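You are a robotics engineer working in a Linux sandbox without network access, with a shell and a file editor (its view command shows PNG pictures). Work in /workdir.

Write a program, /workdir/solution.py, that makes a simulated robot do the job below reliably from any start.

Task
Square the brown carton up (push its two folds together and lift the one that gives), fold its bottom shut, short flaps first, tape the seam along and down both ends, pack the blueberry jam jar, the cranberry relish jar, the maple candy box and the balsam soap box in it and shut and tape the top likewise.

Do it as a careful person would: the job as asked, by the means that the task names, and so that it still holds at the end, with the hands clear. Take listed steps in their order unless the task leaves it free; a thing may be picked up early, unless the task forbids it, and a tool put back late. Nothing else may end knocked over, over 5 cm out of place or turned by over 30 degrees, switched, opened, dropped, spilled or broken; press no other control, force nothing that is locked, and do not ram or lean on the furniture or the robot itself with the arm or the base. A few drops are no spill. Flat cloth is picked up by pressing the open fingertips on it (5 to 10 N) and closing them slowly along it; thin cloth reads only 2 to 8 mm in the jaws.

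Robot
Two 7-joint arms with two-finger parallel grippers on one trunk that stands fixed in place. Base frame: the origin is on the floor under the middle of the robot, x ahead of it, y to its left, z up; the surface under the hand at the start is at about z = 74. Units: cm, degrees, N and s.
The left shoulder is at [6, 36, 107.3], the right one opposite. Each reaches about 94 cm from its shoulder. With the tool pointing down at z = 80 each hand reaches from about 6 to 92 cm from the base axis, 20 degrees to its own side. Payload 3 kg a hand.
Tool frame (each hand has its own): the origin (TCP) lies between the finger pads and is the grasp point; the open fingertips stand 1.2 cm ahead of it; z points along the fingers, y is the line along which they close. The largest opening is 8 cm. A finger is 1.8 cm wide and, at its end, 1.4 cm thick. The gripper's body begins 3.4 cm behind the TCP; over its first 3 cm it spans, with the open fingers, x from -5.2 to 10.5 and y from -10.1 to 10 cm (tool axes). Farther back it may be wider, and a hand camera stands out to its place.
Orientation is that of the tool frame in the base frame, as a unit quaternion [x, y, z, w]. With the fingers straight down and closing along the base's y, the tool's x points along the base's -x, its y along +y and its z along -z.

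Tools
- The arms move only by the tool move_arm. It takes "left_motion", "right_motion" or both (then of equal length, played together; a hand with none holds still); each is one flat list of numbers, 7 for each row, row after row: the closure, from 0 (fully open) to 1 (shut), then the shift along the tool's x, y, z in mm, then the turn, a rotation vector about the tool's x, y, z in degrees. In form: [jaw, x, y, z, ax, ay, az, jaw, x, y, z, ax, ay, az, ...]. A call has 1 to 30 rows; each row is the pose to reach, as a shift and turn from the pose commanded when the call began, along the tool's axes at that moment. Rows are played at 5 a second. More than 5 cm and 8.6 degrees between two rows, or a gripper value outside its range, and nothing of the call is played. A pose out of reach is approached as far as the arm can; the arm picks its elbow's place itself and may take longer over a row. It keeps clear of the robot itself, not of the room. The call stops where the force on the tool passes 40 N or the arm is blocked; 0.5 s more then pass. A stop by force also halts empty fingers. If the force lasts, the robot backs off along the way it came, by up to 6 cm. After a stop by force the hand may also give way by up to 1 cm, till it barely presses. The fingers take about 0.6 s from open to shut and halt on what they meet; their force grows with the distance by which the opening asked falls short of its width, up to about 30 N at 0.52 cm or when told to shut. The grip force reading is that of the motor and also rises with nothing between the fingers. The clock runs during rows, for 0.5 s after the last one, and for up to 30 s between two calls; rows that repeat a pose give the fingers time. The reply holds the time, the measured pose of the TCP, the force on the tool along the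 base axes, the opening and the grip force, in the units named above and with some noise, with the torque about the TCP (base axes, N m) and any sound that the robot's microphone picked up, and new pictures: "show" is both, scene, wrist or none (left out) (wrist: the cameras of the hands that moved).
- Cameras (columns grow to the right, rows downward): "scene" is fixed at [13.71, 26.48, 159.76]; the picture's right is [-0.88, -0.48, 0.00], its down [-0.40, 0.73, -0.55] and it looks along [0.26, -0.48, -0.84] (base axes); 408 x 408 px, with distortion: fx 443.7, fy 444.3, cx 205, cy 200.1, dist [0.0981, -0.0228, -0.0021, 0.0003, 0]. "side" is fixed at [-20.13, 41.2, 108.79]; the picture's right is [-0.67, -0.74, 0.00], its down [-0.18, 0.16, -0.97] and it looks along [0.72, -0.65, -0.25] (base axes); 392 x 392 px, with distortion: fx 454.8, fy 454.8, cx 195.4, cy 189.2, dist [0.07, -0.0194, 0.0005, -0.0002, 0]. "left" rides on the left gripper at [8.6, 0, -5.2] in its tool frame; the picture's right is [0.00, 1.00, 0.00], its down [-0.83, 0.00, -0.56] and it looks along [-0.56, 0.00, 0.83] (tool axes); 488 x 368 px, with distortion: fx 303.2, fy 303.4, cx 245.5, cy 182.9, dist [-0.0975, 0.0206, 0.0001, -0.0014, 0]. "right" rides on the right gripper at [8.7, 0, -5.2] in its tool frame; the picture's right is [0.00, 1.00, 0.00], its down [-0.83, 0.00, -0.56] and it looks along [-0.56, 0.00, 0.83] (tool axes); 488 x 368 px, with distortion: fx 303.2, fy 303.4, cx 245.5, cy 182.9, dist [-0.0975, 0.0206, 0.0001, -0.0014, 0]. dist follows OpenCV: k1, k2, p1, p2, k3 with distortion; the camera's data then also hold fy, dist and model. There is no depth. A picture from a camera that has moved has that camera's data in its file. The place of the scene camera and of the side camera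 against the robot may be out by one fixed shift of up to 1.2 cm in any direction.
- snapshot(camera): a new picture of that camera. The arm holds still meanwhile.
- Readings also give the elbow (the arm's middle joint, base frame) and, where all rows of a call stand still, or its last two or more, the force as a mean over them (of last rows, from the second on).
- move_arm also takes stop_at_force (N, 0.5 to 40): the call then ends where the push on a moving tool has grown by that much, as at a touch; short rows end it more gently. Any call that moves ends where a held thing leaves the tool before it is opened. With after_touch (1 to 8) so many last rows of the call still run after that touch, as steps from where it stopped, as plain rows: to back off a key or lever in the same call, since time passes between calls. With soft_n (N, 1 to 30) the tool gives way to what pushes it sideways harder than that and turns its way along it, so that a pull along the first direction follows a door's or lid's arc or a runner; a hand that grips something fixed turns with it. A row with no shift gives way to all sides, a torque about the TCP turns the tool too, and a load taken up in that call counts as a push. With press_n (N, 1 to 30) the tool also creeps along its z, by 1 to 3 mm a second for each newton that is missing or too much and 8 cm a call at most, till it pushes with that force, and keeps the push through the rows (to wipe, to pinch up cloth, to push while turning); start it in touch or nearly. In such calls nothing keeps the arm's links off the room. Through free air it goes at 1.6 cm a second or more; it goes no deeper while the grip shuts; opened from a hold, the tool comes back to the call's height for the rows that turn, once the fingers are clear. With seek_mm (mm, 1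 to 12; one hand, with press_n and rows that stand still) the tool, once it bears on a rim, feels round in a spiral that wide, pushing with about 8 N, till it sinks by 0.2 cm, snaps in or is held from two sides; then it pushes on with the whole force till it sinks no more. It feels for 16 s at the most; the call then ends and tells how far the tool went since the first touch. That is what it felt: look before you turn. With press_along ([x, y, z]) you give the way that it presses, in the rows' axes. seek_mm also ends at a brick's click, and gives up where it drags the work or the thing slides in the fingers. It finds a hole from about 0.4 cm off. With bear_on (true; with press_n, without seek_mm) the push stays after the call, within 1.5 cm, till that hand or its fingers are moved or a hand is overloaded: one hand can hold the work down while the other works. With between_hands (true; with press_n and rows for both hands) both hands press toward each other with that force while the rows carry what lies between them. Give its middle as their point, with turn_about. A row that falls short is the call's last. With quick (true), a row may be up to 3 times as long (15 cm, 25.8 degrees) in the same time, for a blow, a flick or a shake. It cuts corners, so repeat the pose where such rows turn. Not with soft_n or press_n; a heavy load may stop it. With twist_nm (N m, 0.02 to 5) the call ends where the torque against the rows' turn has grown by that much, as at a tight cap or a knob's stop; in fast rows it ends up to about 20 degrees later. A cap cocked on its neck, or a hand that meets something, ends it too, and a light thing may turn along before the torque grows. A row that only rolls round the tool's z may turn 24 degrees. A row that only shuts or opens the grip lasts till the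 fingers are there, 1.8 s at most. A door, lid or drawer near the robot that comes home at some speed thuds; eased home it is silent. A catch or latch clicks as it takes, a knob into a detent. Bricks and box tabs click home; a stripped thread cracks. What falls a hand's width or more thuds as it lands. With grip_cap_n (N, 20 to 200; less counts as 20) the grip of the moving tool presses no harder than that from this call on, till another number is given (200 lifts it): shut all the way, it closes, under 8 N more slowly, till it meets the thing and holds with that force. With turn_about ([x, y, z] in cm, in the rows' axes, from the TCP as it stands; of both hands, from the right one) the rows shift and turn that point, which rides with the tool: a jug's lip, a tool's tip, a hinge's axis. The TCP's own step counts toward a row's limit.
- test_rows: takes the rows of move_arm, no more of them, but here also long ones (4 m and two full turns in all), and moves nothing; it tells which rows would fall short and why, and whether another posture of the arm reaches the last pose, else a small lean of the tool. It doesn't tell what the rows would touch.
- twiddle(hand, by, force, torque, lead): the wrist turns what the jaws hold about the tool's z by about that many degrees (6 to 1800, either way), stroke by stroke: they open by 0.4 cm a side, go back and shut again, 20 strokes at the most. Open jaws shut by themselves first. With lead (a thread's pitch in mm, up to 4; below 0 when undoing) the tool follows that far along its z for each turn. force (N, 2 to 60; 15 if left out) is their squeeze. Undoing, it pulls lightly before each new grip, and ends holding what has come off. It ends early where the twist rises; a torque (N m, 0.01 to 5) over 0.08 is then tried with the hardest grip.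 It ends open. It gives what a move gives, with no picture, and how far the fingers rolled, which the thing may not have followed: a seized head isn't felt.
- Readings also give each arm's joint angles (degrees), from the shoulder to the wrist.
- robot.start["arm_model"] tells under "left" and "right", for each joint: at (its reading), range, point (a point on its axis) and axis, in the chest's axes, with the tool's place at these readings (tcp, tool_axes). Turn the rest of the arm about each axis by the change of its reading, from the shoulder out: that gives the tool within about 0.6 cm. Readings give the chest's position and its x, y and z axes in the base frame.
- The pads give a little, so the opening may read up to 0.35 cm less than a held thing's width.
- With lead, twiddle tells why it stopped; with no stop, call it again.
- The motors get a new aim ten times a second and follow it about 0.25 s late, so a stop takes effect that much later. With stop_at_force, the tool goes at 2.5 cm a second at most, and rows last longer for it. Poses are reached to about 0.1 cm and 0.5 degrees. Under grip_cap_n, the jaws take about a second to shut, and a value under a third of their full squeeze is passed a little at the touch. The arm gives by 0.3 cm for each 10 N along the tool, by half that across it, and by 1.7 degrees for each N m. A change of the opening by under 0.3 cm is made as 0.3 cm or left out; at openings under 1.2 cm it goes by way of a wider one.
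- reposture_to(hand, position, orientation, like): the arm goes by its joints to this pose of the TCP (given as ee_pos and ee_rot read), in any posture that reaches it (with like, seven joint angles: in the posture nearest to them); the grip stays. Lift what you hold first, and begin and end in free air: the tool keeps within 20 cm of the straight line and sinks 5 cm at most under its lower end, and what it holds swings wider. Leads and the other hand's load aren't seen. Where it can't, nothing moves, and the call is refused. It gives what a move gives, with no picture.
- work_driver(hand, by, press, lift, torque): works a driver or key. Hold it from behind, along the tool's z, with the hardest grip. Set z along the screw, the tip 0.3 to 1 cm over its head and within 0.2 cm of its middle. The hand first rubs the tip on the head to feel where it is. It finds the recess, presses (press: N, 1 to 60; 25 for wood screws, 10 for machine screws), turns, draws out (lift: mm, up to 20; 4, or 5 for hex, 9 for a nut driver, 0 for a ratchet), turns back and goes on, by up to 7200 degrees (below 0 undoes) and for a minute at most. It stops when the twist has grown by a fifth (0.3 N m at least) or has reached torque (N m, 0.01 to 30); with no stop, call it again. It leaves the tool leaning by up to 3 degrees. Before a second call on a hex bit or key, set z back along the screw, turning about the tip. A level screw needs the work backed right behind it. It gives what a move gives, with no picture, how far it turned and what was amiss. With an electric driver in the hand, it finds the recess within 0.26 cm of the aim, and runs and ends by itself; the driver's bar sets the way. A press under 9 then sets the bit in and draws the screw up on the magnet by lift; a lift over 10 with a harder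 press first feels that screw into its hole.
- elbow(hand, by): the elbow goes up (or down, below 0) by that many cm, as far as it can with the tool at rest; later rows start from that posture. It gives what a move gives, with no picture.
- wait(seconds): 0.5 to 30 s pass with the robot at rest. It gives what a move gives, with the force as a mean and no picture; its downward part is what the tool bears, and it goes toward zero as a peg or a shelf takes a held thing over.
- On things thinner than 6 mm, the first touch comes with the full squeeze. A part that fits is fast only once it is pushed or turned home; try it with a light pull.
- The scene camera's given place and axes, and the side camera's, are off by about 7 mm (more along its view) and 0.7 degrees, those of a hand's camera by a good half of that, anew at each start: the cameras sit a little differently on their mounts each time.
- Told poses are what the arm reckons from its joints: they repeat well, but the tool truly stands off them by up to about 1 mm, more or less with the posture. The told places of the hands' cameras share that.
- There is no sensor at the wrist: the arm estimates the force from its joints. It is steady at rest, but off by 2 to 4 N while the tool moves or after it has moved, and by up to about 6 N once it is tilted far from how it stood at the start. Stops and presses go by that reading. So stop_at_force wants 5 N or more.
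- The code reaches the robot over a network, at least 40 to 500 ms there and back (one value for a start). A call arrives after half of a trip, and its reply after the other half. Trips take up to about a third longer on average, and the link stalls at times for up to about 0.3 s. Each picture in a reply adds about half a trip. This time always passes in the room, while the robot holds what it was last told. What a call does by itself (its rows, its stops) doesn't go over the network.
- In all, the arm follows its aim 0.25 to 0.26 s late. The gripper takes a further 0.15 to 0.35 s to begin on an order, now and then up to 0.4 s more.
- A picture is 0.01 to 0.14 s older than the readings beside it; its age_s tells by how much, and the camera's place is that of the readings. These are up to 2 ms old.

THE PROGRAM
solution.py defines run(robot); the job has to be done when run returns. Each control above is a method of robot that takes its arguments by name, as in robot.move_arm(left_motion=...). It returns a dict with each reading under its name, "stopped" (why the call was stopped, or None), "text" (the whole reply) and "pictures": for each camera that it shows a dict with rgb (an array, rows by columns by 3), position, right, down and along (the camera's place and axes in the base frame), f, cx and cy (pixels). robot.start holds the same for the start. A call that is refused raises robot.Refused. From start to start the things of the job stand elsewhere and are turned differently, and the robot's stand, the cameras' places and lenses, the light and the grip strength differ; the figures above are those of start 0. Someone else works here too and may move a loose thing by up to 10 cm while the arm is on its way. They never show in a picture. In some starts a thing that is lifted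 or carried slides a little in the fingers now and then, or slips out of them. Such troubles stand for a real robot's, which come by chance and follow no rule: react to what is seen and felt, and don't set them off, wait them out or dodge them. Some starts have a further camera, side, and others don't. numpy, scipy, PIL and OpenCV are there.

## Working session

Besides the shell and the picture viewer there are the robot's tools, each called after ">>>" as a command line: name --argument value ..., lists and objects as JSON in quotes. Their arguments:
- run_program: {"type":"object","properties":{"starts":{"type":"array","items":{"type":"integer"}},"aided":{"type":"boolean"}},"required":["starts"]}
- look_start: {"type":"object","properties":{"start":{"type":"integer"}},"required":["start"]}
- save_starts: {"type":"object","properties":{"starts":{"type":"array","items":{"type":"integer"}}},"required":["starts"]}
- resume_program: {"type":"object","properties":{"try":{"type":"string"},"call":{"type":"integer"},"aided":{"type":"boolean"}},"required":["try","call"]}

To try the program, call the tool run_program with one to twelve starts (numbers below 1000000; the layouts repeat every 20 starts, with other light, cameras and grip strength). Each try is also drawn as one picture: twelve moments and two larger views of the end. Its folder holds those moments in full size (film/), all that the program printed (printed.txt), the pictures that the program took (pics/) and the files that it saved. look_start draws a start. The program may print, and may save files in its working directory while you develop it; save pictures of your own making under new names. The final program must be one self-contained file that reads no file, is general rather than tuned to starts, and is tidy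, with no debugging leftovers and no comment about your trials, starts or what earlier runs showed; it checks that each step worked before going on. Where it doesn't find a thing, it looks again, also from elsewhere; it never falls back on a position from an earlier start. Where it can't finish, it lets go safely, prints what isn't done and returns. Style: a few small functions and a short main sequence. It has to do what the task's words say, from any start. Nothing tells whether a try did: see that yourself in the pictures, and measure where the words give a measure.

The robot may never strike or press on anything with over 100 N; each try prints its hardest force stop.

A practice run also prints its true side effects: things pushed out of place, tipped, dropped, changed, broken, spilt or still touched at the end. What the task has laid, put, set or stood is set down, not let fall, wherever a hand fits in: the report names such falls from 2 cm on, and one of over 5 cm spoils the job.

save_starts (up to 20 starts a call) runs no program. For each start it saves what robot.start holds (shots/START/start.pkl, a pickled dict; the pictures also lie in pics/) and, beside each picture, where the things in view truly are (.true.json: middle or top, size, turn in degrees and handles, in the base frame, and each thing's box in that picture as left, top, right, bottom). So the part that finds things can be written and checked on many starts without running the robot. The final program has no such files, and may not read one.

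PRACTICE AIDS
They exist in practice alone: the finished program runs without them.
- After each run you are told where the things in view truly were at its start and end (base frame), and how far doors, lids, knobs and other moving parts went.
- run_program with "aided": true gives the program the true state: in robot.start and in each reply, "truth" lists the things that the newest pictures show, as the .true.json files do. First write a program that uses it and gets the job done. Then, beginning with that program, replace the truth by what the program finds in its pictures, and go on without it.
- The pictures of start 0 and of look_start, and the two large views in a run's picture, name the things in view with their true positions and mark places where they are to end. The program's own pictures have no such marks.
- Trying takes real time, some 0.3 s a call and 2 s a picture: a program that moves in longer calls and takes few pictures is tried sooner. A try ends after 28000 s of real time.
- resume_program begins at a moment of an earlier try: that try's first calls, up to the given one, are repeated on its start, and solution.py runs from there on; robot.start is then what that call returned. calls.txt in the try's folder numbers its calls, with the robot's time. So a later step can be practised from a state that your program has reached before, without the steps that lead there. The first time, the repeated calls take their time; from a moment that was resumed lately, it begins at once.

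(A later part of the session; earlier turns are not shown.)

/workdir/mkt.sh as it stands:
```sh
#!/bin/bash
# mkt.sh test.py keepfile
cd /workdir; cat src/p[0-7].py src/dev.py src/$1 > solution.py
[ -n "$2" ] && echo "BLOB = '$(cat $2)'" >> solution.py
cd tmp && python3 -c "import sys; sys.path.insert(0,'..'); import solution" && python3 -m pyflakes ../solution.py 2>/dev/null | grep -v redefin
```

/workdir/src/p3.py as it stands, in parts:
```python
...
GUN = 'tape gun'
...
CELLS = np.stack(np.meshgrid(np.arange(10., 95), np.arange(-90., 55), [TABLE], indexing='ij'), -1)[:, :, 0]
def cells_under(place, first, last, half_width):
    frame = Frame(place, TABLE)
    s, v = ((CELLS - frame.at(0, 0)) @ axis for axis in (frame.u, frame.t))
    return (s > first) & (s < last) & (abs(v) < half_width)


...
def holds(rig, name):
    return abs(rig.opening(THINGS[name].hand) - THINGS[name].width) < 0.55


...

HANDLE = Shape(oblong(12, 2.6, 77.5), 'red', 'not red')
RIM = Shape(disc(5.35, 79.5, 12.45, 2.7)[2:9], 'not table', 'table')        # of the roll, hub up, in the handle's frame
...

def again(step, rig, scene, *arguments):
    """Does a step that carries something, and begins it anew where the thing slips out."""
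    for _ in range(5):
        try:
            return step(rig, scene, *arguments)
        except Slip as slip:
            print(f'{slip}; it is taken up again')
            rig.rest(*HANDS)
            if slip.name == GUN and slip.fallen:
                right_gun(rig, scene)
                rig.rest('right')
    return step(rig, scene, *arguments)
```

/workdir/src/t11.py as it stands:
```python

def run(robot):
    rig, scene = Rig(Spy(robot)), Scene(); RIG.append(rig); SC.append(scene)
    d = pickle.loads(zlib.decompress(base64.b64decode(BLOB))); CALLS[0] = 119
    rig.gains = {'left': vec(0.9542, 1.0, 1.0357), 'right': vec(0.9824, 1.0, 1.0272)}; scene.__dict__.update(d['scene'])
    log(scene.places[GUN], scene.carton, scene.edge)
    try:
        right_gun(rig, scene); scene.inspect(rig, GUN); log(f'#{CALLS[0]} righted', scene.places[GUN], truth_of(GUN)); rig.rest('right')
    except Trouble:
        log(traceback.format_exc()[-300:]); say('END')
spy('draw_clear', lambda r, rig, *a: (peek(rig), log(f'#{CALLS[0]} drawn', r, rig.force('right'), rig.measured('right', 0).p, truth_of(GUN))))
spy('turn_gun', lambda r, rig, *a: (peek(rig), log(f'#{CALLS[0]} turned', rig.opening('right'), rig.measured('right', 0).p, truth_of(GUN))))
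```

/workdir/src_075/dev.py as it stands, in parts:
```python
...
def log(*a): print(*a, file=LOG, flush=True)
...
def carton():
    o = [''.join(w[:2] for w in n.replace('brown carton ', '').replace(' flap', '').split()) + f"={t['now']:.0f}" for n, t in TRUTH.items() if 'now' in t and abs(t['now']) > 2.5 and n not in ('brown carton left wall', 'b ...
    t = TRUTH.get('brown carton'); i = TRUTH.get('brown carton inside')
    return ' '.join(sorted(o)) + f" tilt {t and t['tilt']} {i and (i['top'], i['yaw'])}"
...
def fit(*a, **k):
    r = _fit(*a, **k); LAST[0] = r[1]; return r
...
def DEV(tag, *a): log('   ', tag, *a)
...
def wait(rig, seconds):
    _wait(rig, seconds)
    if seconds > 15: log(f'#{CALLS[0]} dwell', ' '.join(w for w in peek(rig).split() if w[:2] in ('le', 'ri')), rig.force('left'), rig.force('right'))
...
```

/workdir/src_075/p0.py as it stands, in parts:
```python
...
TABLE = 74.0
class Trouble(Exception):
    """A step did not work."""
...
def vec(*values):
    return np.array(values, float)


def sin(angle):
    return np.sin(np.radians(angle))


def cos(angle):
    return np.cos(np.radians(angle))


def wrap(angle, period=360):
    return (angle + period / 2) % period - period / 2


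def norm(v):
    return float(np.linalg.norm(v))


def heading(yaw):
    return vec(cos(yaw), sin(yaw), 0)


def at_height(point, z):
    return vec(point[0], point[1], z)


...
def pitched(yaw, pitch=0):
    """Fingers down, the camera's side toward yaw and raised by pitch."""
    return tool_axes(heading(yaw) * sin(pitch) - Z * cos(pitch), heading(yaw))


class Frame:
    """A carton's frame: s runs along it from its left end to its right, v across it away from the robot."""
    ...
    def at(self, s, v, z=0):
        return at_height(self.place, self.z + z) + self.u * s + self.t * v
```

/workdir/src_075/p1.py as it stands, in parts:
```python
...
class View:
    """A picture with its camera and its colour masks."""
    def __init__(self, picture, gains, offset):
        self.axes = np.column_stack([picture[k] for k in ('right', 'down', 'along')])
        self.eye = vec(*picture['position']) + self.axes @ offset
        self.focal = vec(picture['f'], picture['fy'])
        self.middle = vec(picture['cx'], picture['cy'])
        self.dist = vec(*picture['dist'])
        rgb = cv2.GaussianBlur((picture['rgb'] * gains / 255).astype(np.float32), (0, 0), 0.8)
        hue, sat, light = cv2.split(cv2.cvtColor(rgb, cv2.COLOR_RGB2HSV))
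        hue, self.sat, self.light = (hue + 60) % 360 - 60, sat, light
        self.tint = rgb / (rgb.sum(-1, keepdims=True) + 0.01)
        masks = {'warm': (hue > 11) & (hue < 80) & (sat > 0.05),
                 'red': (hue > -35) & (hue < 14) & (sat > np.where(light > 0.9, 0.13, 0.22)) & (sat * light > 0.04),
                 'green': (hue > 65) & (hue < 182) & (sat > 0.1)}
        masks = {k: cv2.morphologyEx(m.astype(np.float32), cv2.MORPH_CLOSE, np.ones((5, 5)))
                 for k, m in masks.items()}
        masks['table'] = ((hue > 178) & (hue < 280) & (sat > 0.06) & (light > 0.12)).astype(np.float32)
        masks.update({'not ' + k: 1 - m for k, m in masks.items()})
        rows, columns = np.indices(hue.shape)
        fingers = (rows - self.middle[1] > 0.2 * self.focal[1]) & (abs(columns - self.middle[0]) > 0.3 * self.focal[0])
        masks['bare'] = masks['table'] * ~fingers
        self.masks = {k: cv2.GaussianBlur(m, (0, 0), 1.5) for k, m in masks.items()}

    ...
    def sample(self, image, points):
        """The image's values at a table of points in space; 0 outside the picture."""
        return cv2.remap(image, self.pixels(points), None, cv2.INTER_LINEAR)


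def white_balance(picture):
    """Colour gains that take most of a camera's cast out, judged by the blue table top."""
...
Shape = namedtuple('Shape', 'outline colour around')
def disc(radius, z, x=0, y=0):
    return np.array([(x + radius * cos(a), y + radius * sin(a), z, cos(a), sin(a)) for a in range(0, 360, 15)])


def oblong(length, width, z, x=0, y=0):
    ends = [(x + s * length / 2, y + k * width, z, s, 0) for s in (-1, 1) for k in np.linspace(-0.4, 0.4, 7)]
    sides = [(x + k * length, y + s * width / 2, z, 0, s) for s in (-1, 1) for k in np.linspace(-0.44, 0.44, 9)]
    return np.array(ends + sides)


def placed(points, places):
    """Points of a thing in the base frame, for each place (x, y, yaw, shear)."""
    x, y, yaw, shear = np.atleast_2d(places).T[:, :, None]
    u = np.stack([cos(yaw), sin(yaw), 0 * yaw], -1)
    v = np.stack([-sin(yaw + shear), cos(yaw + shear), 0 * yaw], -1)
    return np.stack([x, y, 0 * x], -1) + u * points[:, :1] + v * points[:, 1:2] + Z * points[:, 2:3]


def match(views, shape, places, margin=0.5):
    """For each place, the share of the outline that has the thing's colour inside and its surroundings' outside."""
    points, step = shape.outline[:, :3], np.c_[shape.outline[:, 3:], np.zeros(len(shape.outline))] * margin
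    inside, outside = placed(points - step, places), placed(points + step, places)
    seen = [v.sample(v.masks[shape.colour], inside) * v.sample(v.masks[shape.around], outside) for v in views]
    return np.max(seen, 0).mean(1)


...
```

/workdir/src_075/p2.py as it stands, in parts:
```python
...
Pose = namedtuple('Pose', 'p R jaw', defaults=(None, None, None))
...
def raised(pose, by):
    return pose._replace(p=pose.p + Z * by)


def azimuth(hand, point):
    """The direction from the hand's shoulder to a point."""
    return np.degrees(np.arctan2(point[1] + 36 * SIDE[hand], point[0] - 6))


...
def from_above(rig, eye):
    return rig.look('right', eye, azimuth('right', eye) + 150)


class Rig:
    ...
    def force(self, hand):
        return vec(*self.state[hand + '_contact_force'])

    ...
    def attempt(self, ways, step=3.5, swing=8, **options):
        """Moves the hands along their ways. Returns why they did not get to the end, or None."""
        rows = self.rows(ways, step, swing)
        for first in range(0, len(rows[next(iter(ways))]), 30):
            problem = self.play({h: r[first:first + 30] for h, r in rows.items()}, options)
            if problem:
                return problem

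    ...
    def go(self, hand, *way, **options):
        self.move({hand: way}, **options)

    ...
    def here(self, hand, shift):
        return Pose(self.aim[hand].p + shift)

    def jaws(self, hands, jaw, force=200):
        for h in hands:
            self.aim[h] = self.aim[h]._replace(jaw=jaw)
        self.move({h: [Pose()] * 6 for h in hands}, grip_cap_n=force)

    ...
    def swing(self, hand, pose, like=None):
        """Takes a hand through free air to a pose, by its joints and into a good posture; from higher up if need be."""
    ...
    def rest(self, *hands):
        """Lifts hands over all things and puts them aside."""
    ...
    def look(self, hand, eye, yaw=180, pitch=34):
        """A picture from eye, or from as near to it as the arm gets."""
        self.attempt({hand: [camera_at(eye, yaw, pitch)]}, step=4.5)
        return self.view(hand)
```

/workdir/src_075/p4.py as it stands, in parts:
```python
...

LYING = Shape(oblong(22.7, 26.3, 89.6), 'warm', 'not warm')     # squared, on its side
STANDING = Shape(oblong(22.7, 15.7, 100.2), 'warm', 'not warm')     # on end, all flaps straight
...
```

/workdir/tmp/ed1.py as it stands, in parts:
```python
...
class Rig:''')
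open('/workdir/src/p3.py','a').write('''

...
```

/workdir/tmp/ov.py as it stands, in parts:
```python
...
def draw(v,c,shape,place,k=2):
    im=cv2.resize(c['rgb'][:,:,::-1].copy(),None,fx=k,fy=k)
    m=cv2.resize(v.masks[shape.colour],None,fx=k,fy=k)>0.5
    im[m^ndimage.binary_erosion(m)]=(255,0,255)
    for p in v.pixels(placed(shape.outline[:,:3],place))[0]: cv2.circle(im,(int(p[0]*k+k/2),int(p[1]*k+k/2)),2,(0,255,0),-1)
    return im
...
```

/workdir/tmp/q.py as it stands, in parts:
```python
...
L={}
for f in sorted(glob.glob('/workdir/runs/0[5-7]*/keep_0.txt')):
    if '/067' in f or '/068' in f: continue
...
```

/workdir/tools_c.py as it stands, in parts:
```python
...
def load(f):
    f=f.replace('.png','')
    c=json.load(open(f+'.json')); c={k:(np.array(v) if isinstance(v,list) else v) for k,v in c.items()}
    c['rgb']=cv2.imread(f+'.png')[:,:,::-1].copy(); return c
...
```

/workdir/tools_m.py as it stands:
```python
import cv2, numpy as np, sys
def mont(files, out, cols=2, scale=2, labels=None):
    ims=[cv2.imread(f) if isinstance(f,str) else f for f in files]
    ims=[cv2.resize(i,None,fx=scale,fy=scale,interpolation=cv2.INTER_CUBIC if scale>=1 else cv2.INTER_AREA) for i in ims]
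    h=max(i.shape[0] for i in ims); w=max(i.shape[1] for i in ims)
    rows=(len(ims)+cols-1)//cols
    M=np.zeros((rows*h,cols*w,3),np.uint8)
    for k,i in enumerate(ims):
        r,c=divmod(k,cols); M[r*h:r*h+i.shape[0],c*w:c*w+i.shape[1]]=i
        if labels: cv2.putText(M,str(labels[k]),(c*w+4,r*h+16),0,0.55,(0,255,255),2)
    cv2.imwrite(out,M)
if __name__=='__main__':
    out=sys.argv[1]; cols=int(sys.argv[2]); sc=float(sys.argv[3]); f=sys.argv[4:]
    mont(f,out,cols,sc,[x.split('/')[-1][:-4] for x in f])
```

View /workdir/runs/076_start211/film.png

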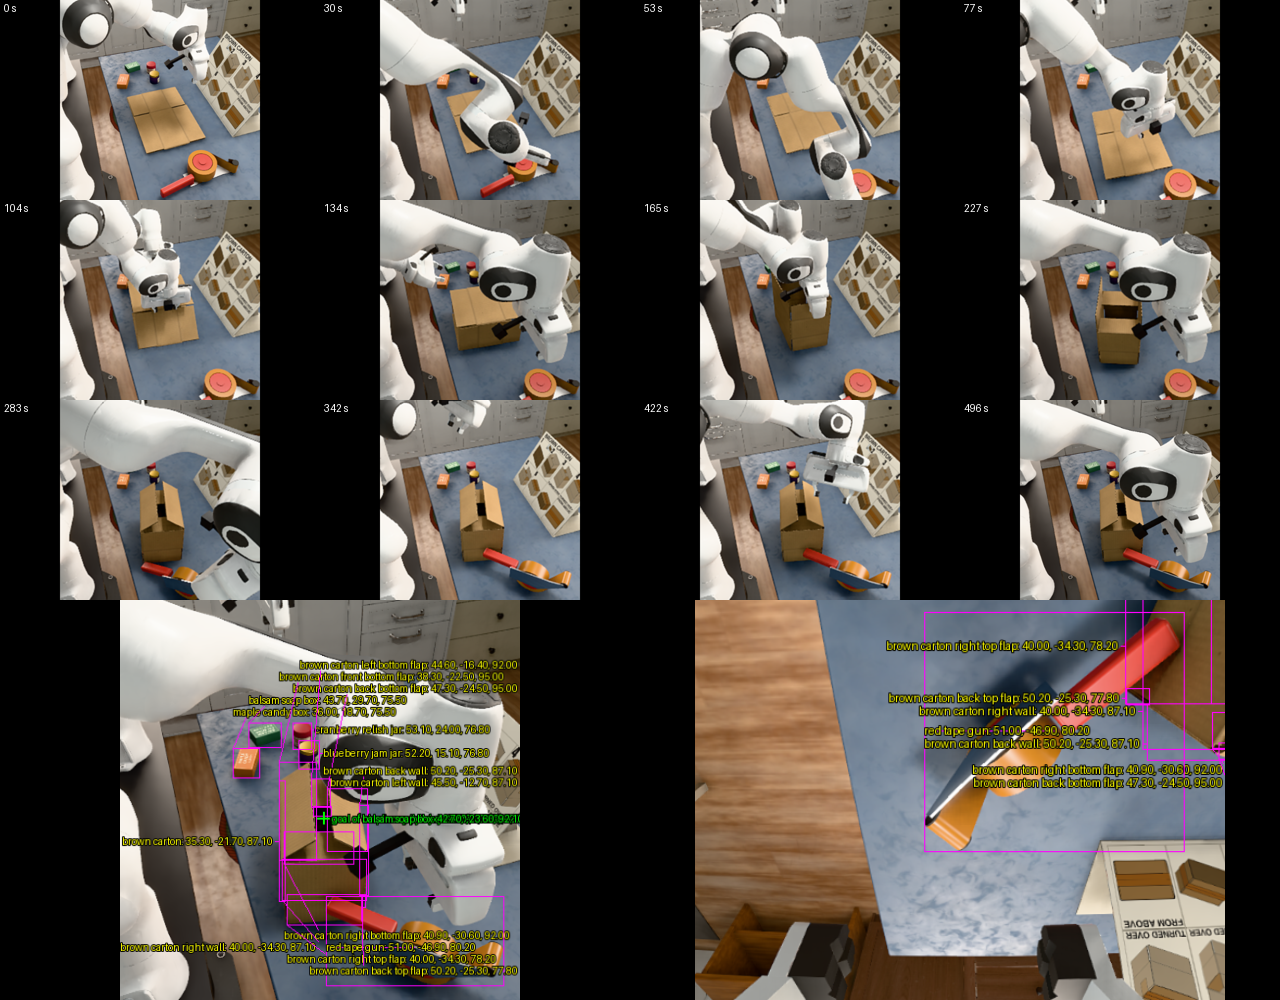

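```bash
cd /workdir; ls runs/076_start211/pics/*.png | head -20 | tr '\n' ' '; cat tmp/ov.py; f=$(ls runs/076_start211/pics/*right.png | sed -n 4,9p); python3 tools_m.py tmp/a.png 3 0.8 $f
```

```text
runs/076_start211/pics/153_right.png runs/076_start211/pics/155_right.png runs/076_start211/pics/161_scene.png runs/076_start211/pics/166_right.png runs/076_start211/pics/168_right.png runs/076_start211/pics/170_right.png runs/076_start211/pics/173_right.png runs/076_start211/pics/175_right.png runs/076_start211/pics/177_right.png runs/076_start211/pics/179_right.png runs/076_start211/pics/181_right.png runs/076_start211/pics/187_right.png runs/076_start211/pics/189_right.png runs/076_start211/pics/191_right.png runs/076_start211/pics/193_right.png runs/076_start211/pics/195_right.png runs/076_start211/pics/198_right.png runs/076_start211/pics/200_right.png runs/076_start211/pics/202_right.png runs/076_start211/pics/207_right.png import sys; sys.path.insert(0,'/workdir')
import os; os.chdir('/workdir/tmp')
from solution import *
from tools_c import load
def getview(run,n,hand='right'):
    d=pickle.loads(zlib.decompress(base64.b64decode(open(f'/workdir/runs/{run}/keep_0.txt').read())))
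    c=load(f'/workdir/runs/{run}/pics/{n}_{hand}'); return View(c,d['gains'][hand],d['offset'][hand]),c
def draw(v,c,shape,place,k=2):
    im=cv2.resize(c['rgb'][:,:,::-1].copy(),None,fx=k,fy=k)
    m=cv2.resize(v.masks[shape.colour],None,fx=k,fy=k)>0.5
    im[m^ndimage.binary_erosion(m)]=(255,0,255)
    for p in v.pixels(placed(shape.outline[:,:3],place))[0]: cv2.circle(im,(int(p[0]*k+k/2),int(p[1]*k+k/2)),2,(0,255,0),-1)
    return im
if __name__=='__main__':
    out=[]
    for run,n,g in (('050_start71',327,vec(43.9,-20.5,-107,0)),('050_start64',310,vec(43,-23.3,-105,0))):
        v,c=getview(run,n); p,s=fit([v],SPREAD,g,vec(12,12,30,0)); print(p,s); out.append(draw(v,c,SPREAD,p))
    cv2.imwrite('/workdir/tmp/a.png',np.hstack(out))
```

View /workdir/tmp/a.png

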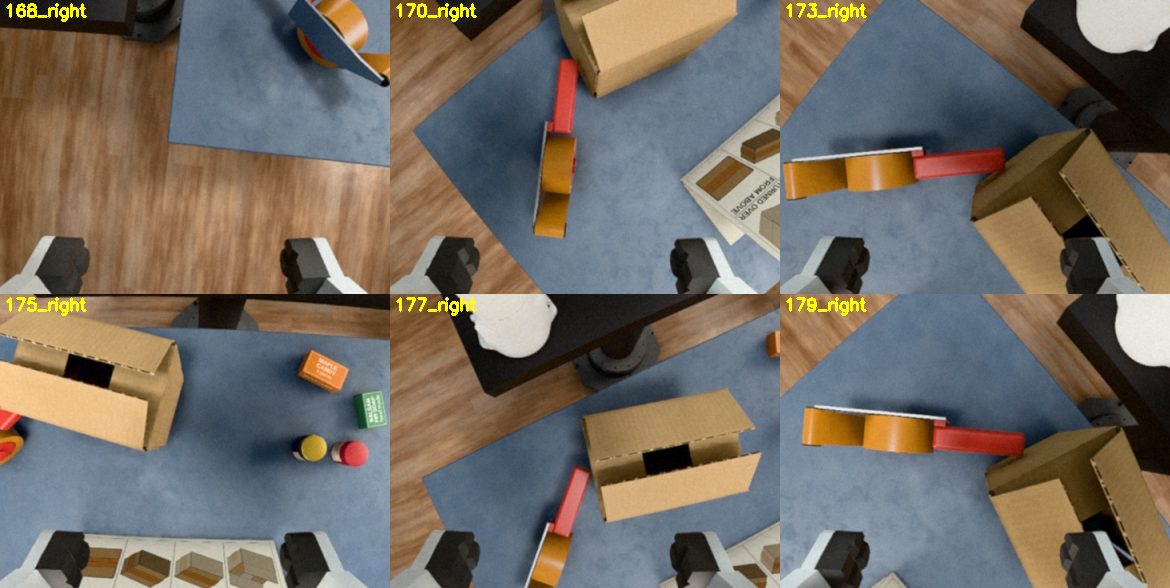

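```bash
cd /workdir; cat > tmp/h1.py <<'E'
from ov import *
import glob, json
TREAD = Shape(np.array([(12.5 + 5.35 * cos(a), 2.5 * side, 79.4 + 5.35 * sin(a), 0, side) for side in (-1, 1) for a in range(30, 151, 15)]), 'warm', 'not warm')
H2 = Shape(oblong(12.5, 2.8, 77.5), 'red', 'not red')
out=[]; last=None
for run in sorted(glob.glob('/workdir/runs/0[5-7]*')):
    pics=sorted(glob.glob(run+'/pics/*_right.json'))
    g=None
    for j in pics:
        d=json.load(open(j))
        if abs(d['position'][2]-118)>0.9 or d['position'][1]>-33: continue
        c=load(j[:-5]); v=View(c,white_balance(c),np.zeros(3))
        guess=vec(*v.eye[:2],np.degrees(np.arctan2(v.axes[1,0],v.axes[0,0])),0)
        if last is not None and norm(guess[:2]-last[:2])<1.5: continue
        last=guess
        p,s=fit([v],HANDLE,guess,vec(6,6,25,0),slack=1.4,coarse=1.3)
        if s<0.3: continue
        p2,s2=fit([v],H2,guess,vec(6,6,25,0),slack=1.7,coarse=1.3)
        t=[fit([v],TREAD,p2+vec(0,0,f,0),vec(1.5,1.5,8,0),slack=1.4,coarse=1.3) for f in (0,180)]
        k=int(t[1][1]>t[0][1])
        print(len(out),j[14:-11],p[:3].round(1),round(float(s),2),p2[:3].round(1),round(float(s2),2),'tread',t[k][0][:3].round(1),round(float(t[k][1]),2),round(float(t[1-k][1]),2))
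        im=draw(v,c,TREAD,t[k][0],1)[100:270]; cv2.putText(im,str(len(out)),(5,20),0,0.7,(0,255,255),2); out.append(im)
while len(out)%3: out.append(out[0]*0)
cv2.imwrite('/workdir/tmp/a.png',np.vstack([np.hstack(out[i:i+3]) for i in range(0,len(out),3)]))
E
cd tmp; python3 h1.py
```

```text
0 066_start137/pics/220 [ 44.4 -55.6  19. ] 0.86 [ 45.  -55.5  17.6] 0.99 tread [ 44.  -54.1  18.7] 0.56 0.19
1 066_start137/pics/225 [ 44.3 -55.4  17.8] 0.82 [ 45.1 -55.1  17.5] 0.96 tread [ 42.4 -49.3   6. ] 0.31 0.19
2 066_start137/pics/247 [ 43.9 -39.7 -31.4] 0.97 [ 43.9 -39.7 -31.4] 0.94 tread [ 42.9 -42.4 -38.6] 0.47 0.44
3 067_start137/pics/221 [ 44.4 -55.6  19.1] 0.86 [ 45.  -55.4  18.2] 0.99 tread [ 44.1 -53.8  17.1] 0.53 0.17
4 067_start137/pics/240 [ 43.1 -37.9 145.7] 0.98 [ 43.1 -37.9 145.6] 0.96 tread [ 45.  -34.5 157.5] 0.49 0.45
5 067_start137/pics/264 [ 42.4 -38.9 -31.8] 0.98 [ 42.4 -38.8 -31.8] 0.96 tread [ 41.3 -41.6 -38.5] 0.46 0.42
6 067_start137/pics/275 [ 41.2 -45.  -32.8] 0.99 [ 41.2 -44.9 -32.7] 0.97 tread [ 35.8 -47.3 145.8] 0.57 0.5
7 067_start137/pics/286 [ 39.9 -47.2 -32.2] 0.99 [ 39.9 -47.3 -32.2] 0.97 tread [ 35.  -47.7 142.5] 0.48 0.47
8 067_start137/pics/297 [ 40.1 -50.6 -32.5] 0.98 [ 40.  -50.5 -32.4] 0.96 tread [ 35.6 -51.4 146.1] 0.58 0.48
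9 067_start137/pics/314 [ 45.9 -54.7  17.7] 0.81 [ 46.8 -54.4  17.4] 0.9 tread [ 46.3 -53.9  22. ] 0.31 0.22
10 067_start137/pics/383 [ 66.8 -33.6 100.3] 0.99 [ 66.8 -33.6 100.2] 0.98 tread [ 73.6 -28.9  97.2] 0.63 0.45
11 068_start137/pics/221 [ 44.4 -55.6  19.1] 0.86 [ 45.  -55.4  18.2] 0.99 tread [ 44.1 -53.8  17.1] 0.53 0.17
12 068_start137/pics/240 [ 36.4 -36.4 -26.8] 0.98 [ 36.3 -36.4 -26.6] 0.96 tread [ 35.8 -40.4 154.6] 0.51 0.47
13 068_start137/pics/264 [ 36.6 -35.3 150. ] 0.99 [ 36.6 -35.3 150.2] 0.97 tread [ 35.8 -37.4 321.1] 0.48 0.47
14 069_start137/pics/221 [ 44.4 -55.6  19.1] 0.86 [ 45.  -55.4  18.2] 0.99 tread [ 44.1 -53.8  17.1] 0.53 0.17
15 069_start137/pics/240 [ 37.7 -37.1 144.3] 0.98 [ 37.7 -37.1 144.3] 0.96 tread [ 36.6 -39.2 314.8] 0.47 0.44
16 070_start137/pics/221 [ 44.4 -55.6  19.1] 0.86 [ 45.  -55.4  18.2] 0.99 tread [ 44.1 -53.8  17.1] 0.53 0.17
17 070_start137/pics/240 [ 36.2 -37.9 -29.8] 0.98 [ 36.2 -37.9 -29.8] 0.96 tread [ 35.5 -41.5 152.6] 0.49 0.47
18 070_start137/pics/252 [ 38.6 -50.8 -32.2] 0.98 [ 38.6 -50.7 -32.3] 0.96 tread [ 36.  -50.9 151.6] 0.54 0.48
19 070_start137/pics/272 [ 45.6 -55.   17.8] 0.82 [ 46.5 -54.7  17.6] 0.87 tread [ 50.2 -49.8  -0. ] 0.37 0.22
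20 071_start104/pics/199 [ 42.2 -54.   46.6] 0.63 [ 42.2 -54.   43. ] 0.64 tread [ 39.2 -57.8 239.1] 0.32 0.24
21 071_start113/pics/453 [ 32.4 -69.5  16.2] 0.81 [ 33.1 -69.3  15.5] 0.95 tread [ 33.8 -68.   14. ] 0.52 0.28
22 071_start125/pics/181 [ 42.6 -54.4  41. ] 0.64 [ 42.5 -54.4  36.9] 0.65 tread [ 40.6 -60.4 227.3] 0.3 0.24
23 071_start127/pics/213 [ 43.5 -54.3  46.4] 0.65 [ 44.5 -54.   40.6] 0.61 tread [ 46.6 -48.9  37.9] 0.44 0.43
24 071_start142/pics/206 [ 50.4 -37.6  91.3] 0.87 [ 50.4 -37.   90.6] 0.94 tread [ 51.4 -37.2 267.8] 0.59 0.5
25 071_start142/pics/218 [ 61.4 -46.1  91.7] 0.94 [ 61.5 -46.5  92. ] 0.97 tread [ 63.3 -47.1 264.8] 0.62 0.53
26 071_start142/pics/239 [ 37.2 -64.2  21.9] 0.94 [ 37.5 -64.   21.8] 0.95 tread [ 37.4 -63.9  25.6] 0.47 0.27
27 071_start142/pics/329 [ 47.1 -50.7  65.4] 0.37 [ 45.8 -51.1  92.8] 0.37 tread [ 41.7 -57.5 292.7] 0.75 0.49
28 071_start142/pics/511 [ 38.1 -64.9  38. ] 0.93 [ 38.5 -64.6  37.4] 0.96 tread [ 38.4 -64.6  41. ] 0.4 0.33
29 075_start200/pics/220 [ 41.8 -58.3  88.8] 0.34 [ 47.6 -56.1  80. ] 0.37 tread [ 45.8 -44.1 262.8] 0.39 0.19
30 075_start203/pics/192 [ 43.  -59.1  57.5] 0.62 [ 43.  -59.2  54.5] 0.66 tread [ 34.8 -64.6  34.2] 0.43 0.01
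31 075_start211/pics/154 [ 36.6 -39.  131.2] 0.76 [ 37.3 -39.9 131.1] 0.98 tread [ 37.3 -39.9 308.9] 1.0 0.33
32 075_start217/pics/203 [ 41.  -69.4  57.6] 0.98 [ 41.  -69.4  57.6] 0.96 tread [ 43.  -70.4  49.1] 0.37 0.27
33 075_start217/pics/222 [ 44.5 -59.1  17. ] 0.9 [ 45.  -58.8  17.3] 0.96 tread [ 45.  -57.1  10.4] 0.51 0.23
34 075_start217/pics/248 [ 40.9 -60.1  17.2] 0.95 [ 48.8 -55.5  44.9] 0.62 tread [ 41.6 -61.1  58. ] 0.37 0.33
35 075_start217/pics/411 [ 38.4 -61.5  39. ] 0.94 [ 38.7 -61.1  39.8] 0.96 tread [ 38.4 -60.1  36.2] 0.49 0.27
36 075_start226/pics/297 [ 56.7 -58.8  12.2] 0.81 [ 57.8 -58.7  10.5] 0.98 tread [ 53.3 -55.9  14.1] 0.38 0.28
37 076_start211/pics/155 [ 36.6 -39.  131. ] 0.76 [ 37.4 -39.9 130.1] 0.99 tread [ 37.  -39.9 310.2] 1.0 0.36
38 076_start211/pics/173 [ 44.5 -39.8 129. ] 0.63 [ 45.4 -39.9 135.1] 0.78 tread [ 46.  -40.8 314.5] 1.0 0.5
39 076_start211/pics/179 [ 43.8 -39.5 128.9] 0.63 [ 44.5 -39.2 135.1] 0.78 tread [ 46.5 -41.  313.7] 1.0 0.5
40 076_start211/pics/193 [ 44.4 -39.8 129.2] 0.62 [ 45.4 -39.8 135. ] 0.78 tread [ 46.4 -41.  313.7] 1.0 0.5
41 076_start211/pics/200 [ 43.9 -39.5 128.5] 0.64 [ 44.5 -39.2 135.2] 0.78 tread [ 46.1 -40.7 314.2] 1.0 0.39
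42 076_start211/pics/214 [ 44.5 -39.9 129.4] 0.62 [ 45.4 -39.8 134.9] 0.78 tread [ 46.4 -41.  313.8] 1.0 0.5
43 076_start211/pics/220 [ 43.8 -39.6 129. ] 0.62 [ 44.7 -39.5 134.7] 0.78 tread [ 46.3 -40.8 313.6] 1.0 0.5
44 076_start211/pics/234 [ 44.4 -39.8 129. ] 0.64 [ 45.1 -39.6 134.9] 0.78 tread [ 46.1 -40.9 314.3] 1.0 0.5
45 076_start211/pics/241 [ 43.9 -39.6 129.5] 0.63 [ 44.5 -39.2 134.7] 0.78 tread [ 46.2 -40.7 313.8] 1.0 0.5
46 076_start211/pics/257 [ 44.5 -39.8 128.9] 0.63 [ 45.4 -39.9 135.2] 0.78 tread [ 46.5 -41.  313.1] 1.0 0.5
47 076_start211/pics/263 [ 43.9 -39.5 129.1] 0.64 [ 44.6 -39.4 134.9] 0.78 tread [ 46.3 -40.8 313.6] 1.0 0.27
48 076_start211/pics/277 [ 44.5 -39.8 129.2] 0.64 [ 45.3 -39.8 135.2] 0.78 tread [ 46.2 -40.8 313.8] 1.0 0.5
49 076_start211/pics/283 [ 43.9 -39.5 128.9] 0.64 [ 44.5 -39.2 134.9] 0.78 tread [ 46.2 -40.8 314.1] 1.0 0.5
```

View /workdir/tmp/a.png

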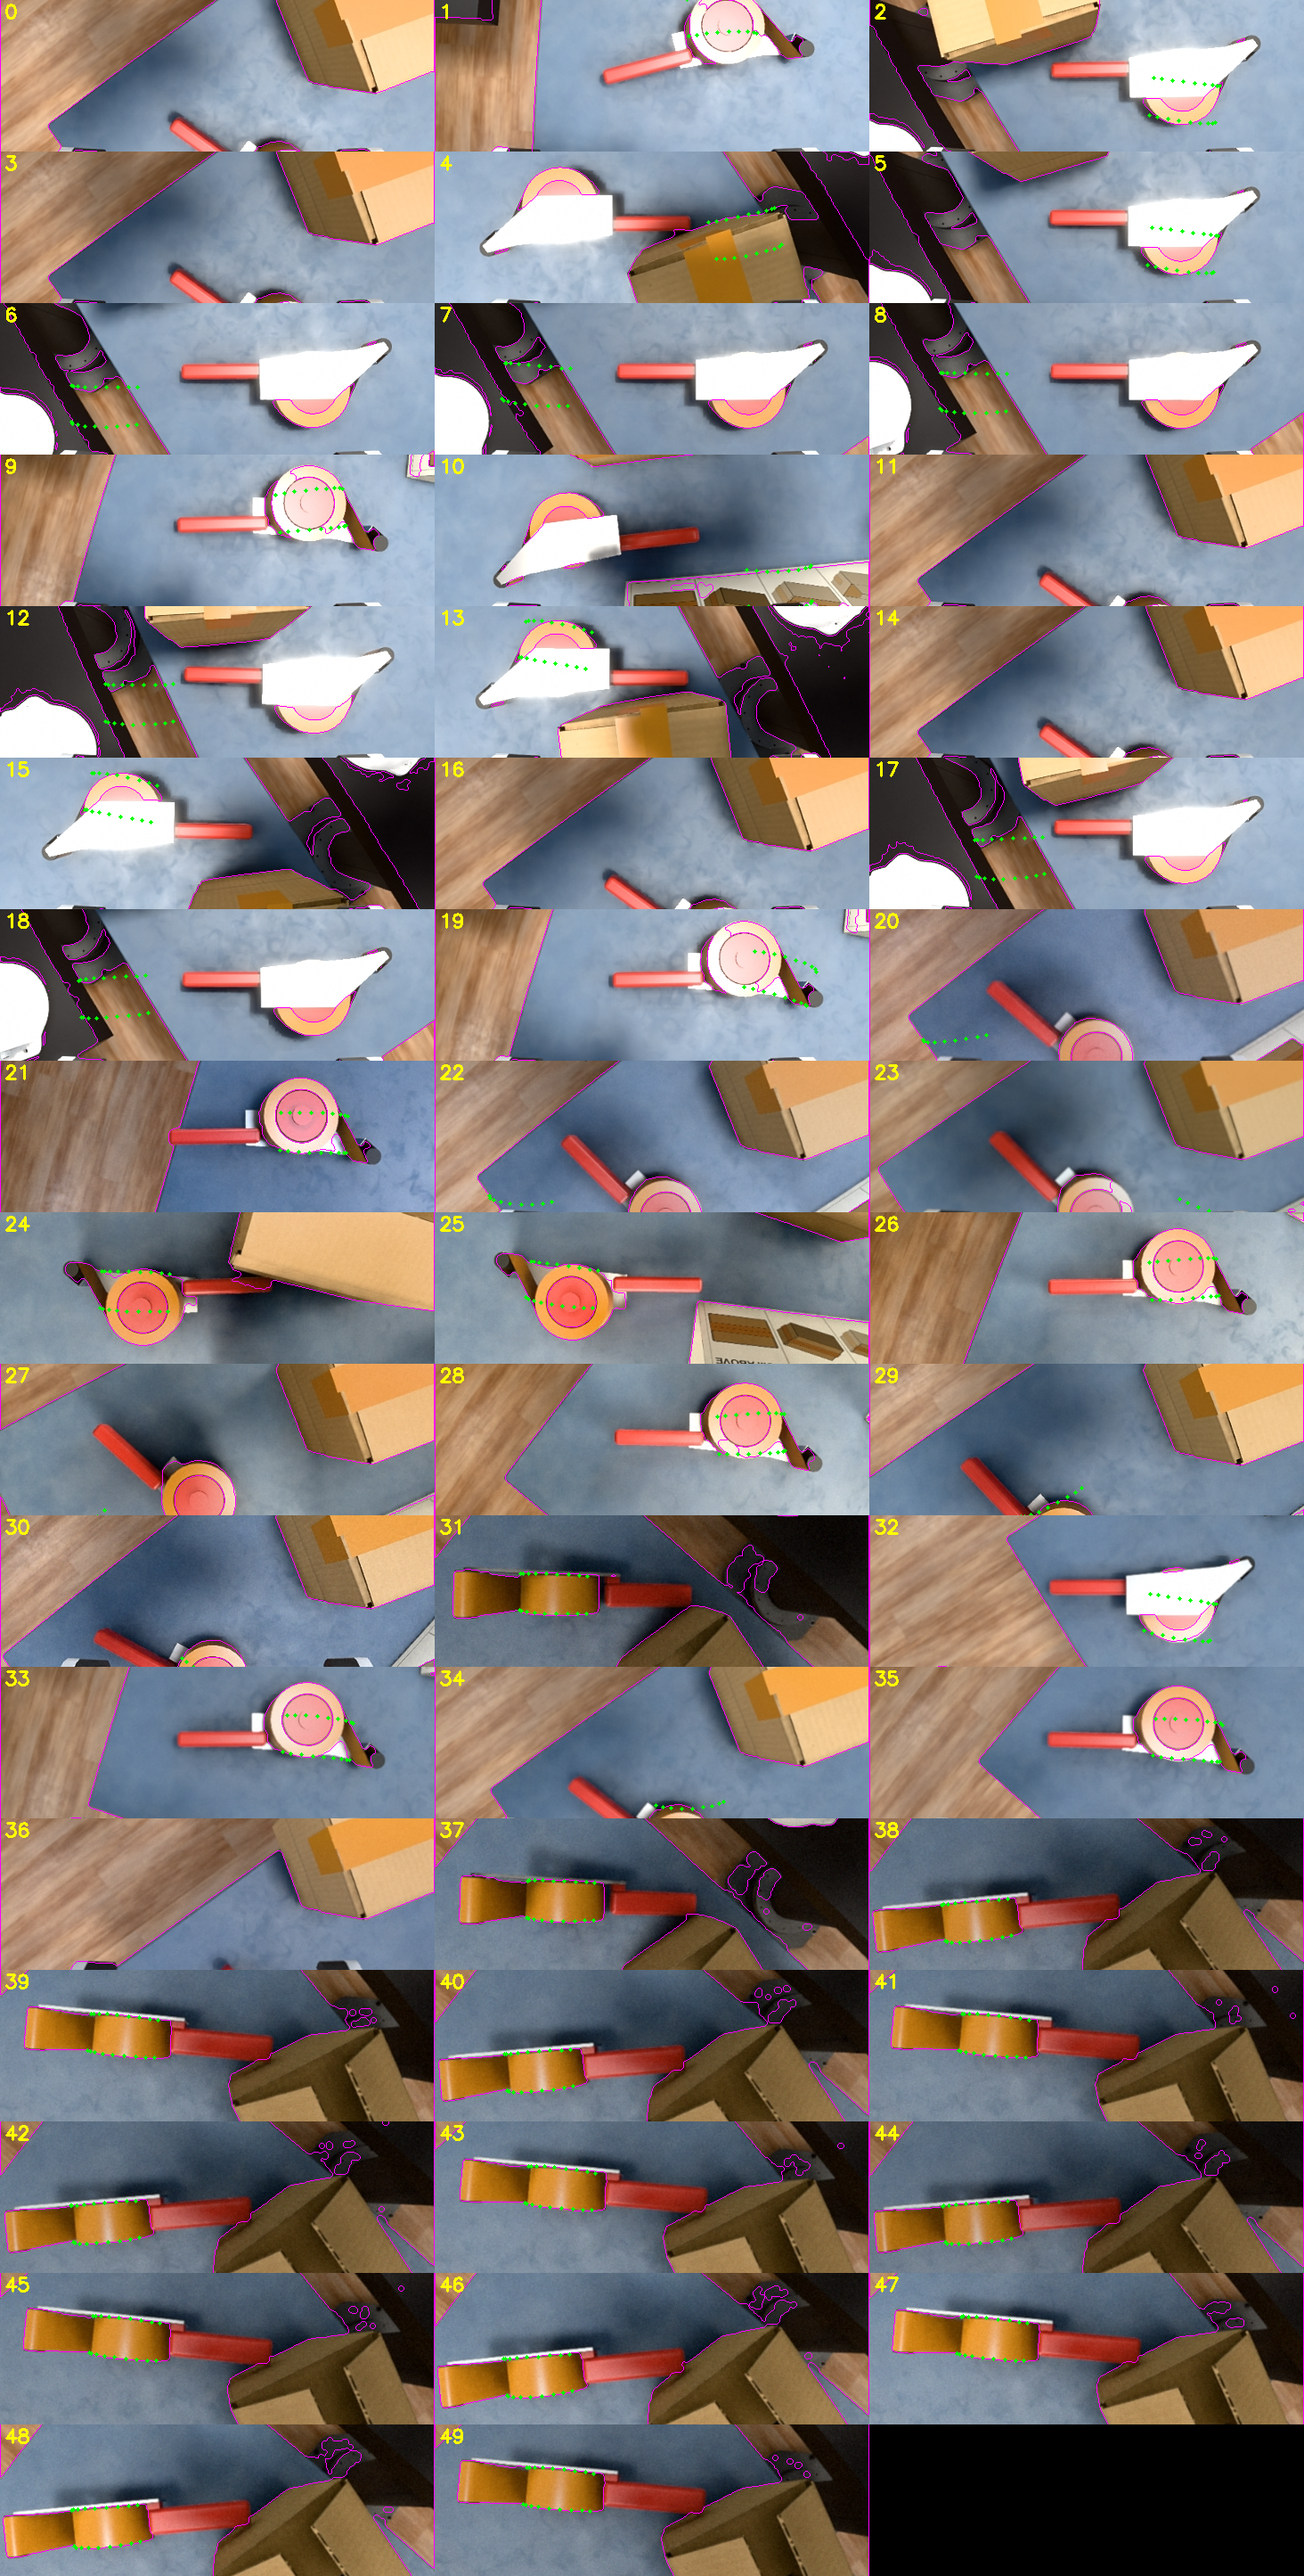

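```bash
cd /workdir; python3 - <<'E'
s=open('src/p3.py').read()
a=s.index("HANDLE = Shape("); b=s.index("def again(")
new='''# The gun's parts in the frame of its handle.
HANDLE = Shape(oblong(12.5, 2.8, 77.5), 'red', 'not red')
RIM = Shape(disc(5.35, 79.5, 12.45, 2.7)[2:9], 'not table', 'table')        # of the roll, hub up
TREAD = Shape(np.array([(12.5 + 5.35 * cos(a), 2.5 * side, 79.4 + 5.35 * sin(a), 0, side)
                        for side in (-1, 1) for a in range(30, 151, 15)]), 'warm', 'not warm')      # of the roll on edge


def find_handle(rig):
    """The place of the fallen gun's handle, heading for the roll."""
    for eye in (vec(40, -62, 124), vec(32, -72, 120), vec(54, -44, 126), vec(52, -8, 126), vec(36, -34, 128), vec(36, -4, 126)):
        place, score = fit([from_above(rig, eye)], HANDLE, vec(*eye[:2], 0, 0), vec(28, 28, 90, 0), slack=1.7, coarse=1.3)
        if score > 0.55:
            ahead = azimuth('right', place) + 150
            view = rig.look('right', at_height(place, 118), ahead + wrap(place[2] + 90 - ahead, 180))
            place, score = fit([view], HANDLE, place, vec(6, 6, 25, 0), slack=1.7, coarse=1.3)
            if score > 0.7:
                beyond = np.array([(x, y, 78) for x in range(7, 17) for y in range(-2, 3)])
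                hub, tape, plate = view.masks['red'], view.masks['warm'] * (view.sat > 0.62), view.light * (1 - view.sat)
                body = np.max([hub, tape, plate], 0)
                place[2] += 180 * view.sample(body, placed(beyond, [place, place + vec(0, 0, 180, 0)])).sum(1).argmax()
                return place
    raise Trouble(f'the {GUN} is not in sight')


def tip_gun(rig, place, old):
    """Takes the gun that stands on edge by its roll, carries it to its old place and tips it over, hub up."""
    gun, spin = Frame(place, 82.6), wrap(old[2] - place[2])
    ahead = azimuth('right', place) + 200 - spin / 2
    yaw = ahead + wrap(place[2] - ahead, 180)
    view = rig.look('right', gun.at(12.5, 14, 33), yaw)
    hub = 1 if view.sample(view.masks['red'], np.array([[gun.at(s, 2.6, -3) for s in range(10, 16)]])).mean() > 0.4 else -1
    across = heading(old[2] + 90) * hub
    grasp = Pose(gun.at(12.5, -0.4 * hub), pitched(yaw), 0)
    goal = Pose(Frame(old, 82.6).at(3.6, -1) + across * 4, pitched(yaw + spin))
    rig.swing('right', raised(grasp, 26))
    rig.go('right', grasp, step=1, stop_at_force=14)
    rig.jaws(['right'], 1)
    rig.attempt({'right': [Pose(grasp.p + Z), raised(goal, 1), goal]}, step=1, swing=4)
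    rig.jaws(['right'], 0)
    rig.go('right', rig.here('right', Z * 2), rig.here('right', Z * 2 - across * 8), rig.here('right', Z * 7 - across * 8), step=0.6)


def draw_clear(rig, scene, place):
    """If the fallen gun lies too near the carton for a grip, presses on its roll and draws it away. Tells whether it did."""
    roll = Frame(place, 78.5).at(12, 0)
    cramped = cells_under(scene.carton + np.r_[heading(place[2]) * 16, 0], -23, 23, 19) | cells_under(scene.carton, -21, 21, 17)
    shifts = CELLS[~cramped & (ndimage.distance_transform_edt(scene.free) > 5)] - at_height(roll, TABLE)
    shift = min(shifts, key=norm)
    if norm(shift) > 2.5:
        rig.swing('right', Pose(roll + Z * 30, pitched(scene.carton[2] + 20, -8)))
        rig.attempt({'right': [Pose(roll, jaw=0.9)]}, step=1, stop_at_force=8)
        if rig.aim['right'].p[2] < 87.5:
            down = Z * np.clip((rig.force('right')[2] - 14) * 0.03, -0.5, 0.5)
            rig.attempt({'right': [rig.here('right', down), rig.here('right', down + shift)]}, step=1)
        rig.go('right', rig.here('right', Z * 4))
    return norm(shift) > 2.5


def hang_gun(rig, place, hub_up, skew):
    """Lifts the fallen gun by the end of its handle till it hangs, its hub away from the camera. Tells whether it does."""
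    u = heading(place[2])
    grasp = Pose(at_height(place, 76.4) - u * (3.8 + 0.6 * hub_up), pitched(place[2] + 180 * hub_up + skew, 10), 0.3)
    rig.swing('right', raised(grasp, 30))
    rig.go('right', grasp, step=1, stop_at_force=14)
    rig.jaws(['right'], 1, 20)
    if holds(rig, GUN):
        rig.attempt({'right': [Pose(grasp.p + u * out + Z * up) for out, up in ((2, 16), (7, 27), (10, 50))]}, step=2.5)
        rig.wait(1)
    return holds(rig, GUN)


def lay_from_hanging(rig, place):
    """Swings the hanging gun past plumb and lays it down."""
    u, yaw, end = heading(place[2]), place[2] + 180, Frame(place, 76.6).at(-13, -1.8)
    rig.swing('right', Pose(at_height(end + u * 12, 126), pitched(yaw)))
    rig.go('right', Pose(end + u * 12 + Z * 33, pitched(yaw, 30)), Pose(R=pitched(yaw, -15)), swing=5)
    rig.go('right', *[Pose(end + u * 18 * (1 - cos(a)) + Z * 29.5 * sin(a), pitched(yaw, -a / 5))
                      for a in (70, 55, 30, 10, 0)], step=1.2)


def right_gun(rig, scene):
    """Lays the fallen gun, hub up, about where it was taken from."""
    old = scene.places[GUN]
    for skew in (0, 0, 0, 12, -12, 0, 0):
        with suppress(Trouble):
            place = find_handle(rig)
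            hub_up = match([rig.seen], RIM, place, 1.5)[0] > 0.5
            on_edge, score = fit([rig.seen], TREAD, place, vec(1.5, 1.5, 8, 0), slack=1.4, coarse=1.3)
            DEV('gun', place, hub_up, score)
            if score > 0.8:
                tip_gun(rig, on_edge, old)
            elif hub_up and norm(Frame(place, 0).at(8.8, 3.8) - at_height(old, 0)) < 8 and abs(wrap(place[2] - old[2])) < 30:
                return
            elif not draw_clear(rig, scene, place) and hang_gun(rig, place, hub_up, skew):
                lay_from_hanging(rig, old)
        if holds(rig, GUN):
            rig.attempt({'right': [Pose(at_height(rig.aim['right'].p, 76.6))]}, step=1, stop_at_force=9)
        rig.attempt({'right': [Pose(jaw=0.3)] * 6})
        rig.rest('right')
    raise Trouble(f'the {GUN} cannot be taken up again')


'''
open('src/p3.py','w').write(s[:a]+new+s[b:])
t=open('src/t11.py').read().replace("'turn_gun'","'tip_gun'").replace("    log(scene.places","    scene.places[GUN][1] = -55\n    log(scene.places")
open('src/t11.py','w').write(t)
E
./mkt.sh t11.py runs/071_start111/keep_3.txt; echo ok
```

```text
ok
```

>>> resume_program --try "075_start211" --call 119 --aided true

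```text
start 211: the program ran to its end; ended at 560 s after 110 calls; force stops 1, the hardest at 40 N; side effects: none; picture: runs/077_start211/film.png
truly, at the start (base frame, cm): brown carton middle [48.0, -4.0, 74.2], turned -90.0 degrees; blueberry jam jar middle [52.2, 15.1, 76.8], turned 102.0 degrees; brown carton inside top [43.0, -4.0, 81.8], turned -90.0 degrees; cranberry relish jar middle [53.1, 24.0, 76.8], turned -40.0 degrees; maple candy box middle [36.0, 18.7, 75.5], turned 67.0 degrees; balsam soap box middle [43.7, 29.7, 75.5], turned -169.0 degrees; brown carton back top flap middle [57.4, -19.0, 75.1], turned to 0.0 degrees (shut 90.0, open 0.0); brown carton right top flap middle [57.0, -22.5, 74.4], turned to -0.0 degrees (shut 90.0, open 0.0); brown carton front top flap middle [57.4, -4.0, 74.2], turned to 0.0 degrees (shut 90.0, open 0.0); brown carton back wall middle [48.0, -19.0, 75.1], turned to 178.0 degrees (shut 90.0, open 0.0); brown carton left top flap middle [57.0, -0.5, 74.8], turned to 0.0 degrees (shut 90.0, open 0.0); carton leaflet middle [82.0, -11.5, 87.3], turned -90.0 degrees; brown carton right wall middle [48.0, -22.5, 74.4], turned to 2.0 degrees (shut 90.0, open 0.0); brown carton left wall middle [48.0, -0.5, 74.8], turned to 2.0 degrees (shut 90.0, open 0.0); brown carton back bottom flap middle [38.6, -19.0, 75.1], turned to 0.0 degrees (shut 90.0, open 0.0); brown carton right bottom flap middle [39.0, -22.5, 74.4], turned to -0.0 degrees (shut 90.0, open 0.0)
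truly, at the end (base frame, cm): brown carton middle [35.4, -21.3, 87.1], turned -105.0 degrees; blueberry jam jar middle [52.2, 15.1, 76.8], turned 102.0 degrees; brown carton inside top [42.8, -23.3, 92.1], turned -105.0 degrees; cranberry relish jar middle [53.1, 24.0, 76.8], turned -40.0 degrees; maple candy box middle [36.0, 18.7, 75.5], turned 67.0 degrees; balsam soap box middle [43.7, 29.7, 75.5], turned -169.0 degrees; brown carton right bottom flap middle [41.0, -30.7, 92.0], turned to 95.5 degrees (shut 90.0, open 0.0); red tape gun middle [52.5, -58.0, 78.9], turned -1.0 degrees; brown carton right wall middle [39.9, -34.3, 87.1], turned to 88.4 degrees (shut 90.0, open 0.0); brown carton back bottom flap middle [47.2, -24.9, 95.0], turned to 53.3 degrees (shut 90.0, open 0.0); brown carton front bottom flap middle [38.4, -22.1, 95.0], turned to 53.3 degrees (shut 90.0, open 0.0); brown carton back wall middle [50.2, -25.6, 87.1], turned to 91.6 degrees (shut 90.0, open 0.0); brown carton right top flap middle [39.9, -34.3, 78.2], turned to 0.6 degrees (shut 90.0, open 0.0); brown carton left wall middle [45.7, -12.7, 87.1], turned to 88.4 degrees (shut 90.0, open 0.0); brown carton left bottom flap middle [44.6, -16.3, 92.0], turned to 94.3 degrees (shut 90.0, open 0.0); brown carton back top flap middle [50.1, -25.6, 77.8], turned to 0.7 degrees (shut 90.0, open 0.0)
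truly, parts that move: brown carton back top flap turns from 90 (shut) to 0 (open) degrees: 0 at the start, 0 to 0.7 on the way, 0.7 at the end; brown carton right top flap turns from 90 (shut) to 0 (open) degrees: -0 at the start, -0 to 0.6 on the way, 0.6 at the end; brown carton front top flap turns from 90 (shut) to 0 (open) degrees: 0 at the start, 0 to 0.4 on the way, 0.4 at the end; brown carton back wall turns from 90 (shut) to 0 (open) degrees: 178 at the start, 88 to 178 on the way, 91.6 at the end; brown carton left top flap turns from 90 (shut) to 0 (open) degrees: 0 at the start, 0 to 0 on the way, 0 at the end; brown carton right wall turns from 90 (shut) to 0 (open) degrees: 2 at the start, 2 to 92 on the way, 88.4 at the end; brown carton left wall turns from 90 (shut) to 0 (open) degrees: 2 at the start, 2 to 92 on the way, 88.4 at the end; brown carton back bottom flap turns from 90 (shut) to 0 (open) degrees: 0 at the start, 0 to 53.3 on the way, 53.3 at the end
```

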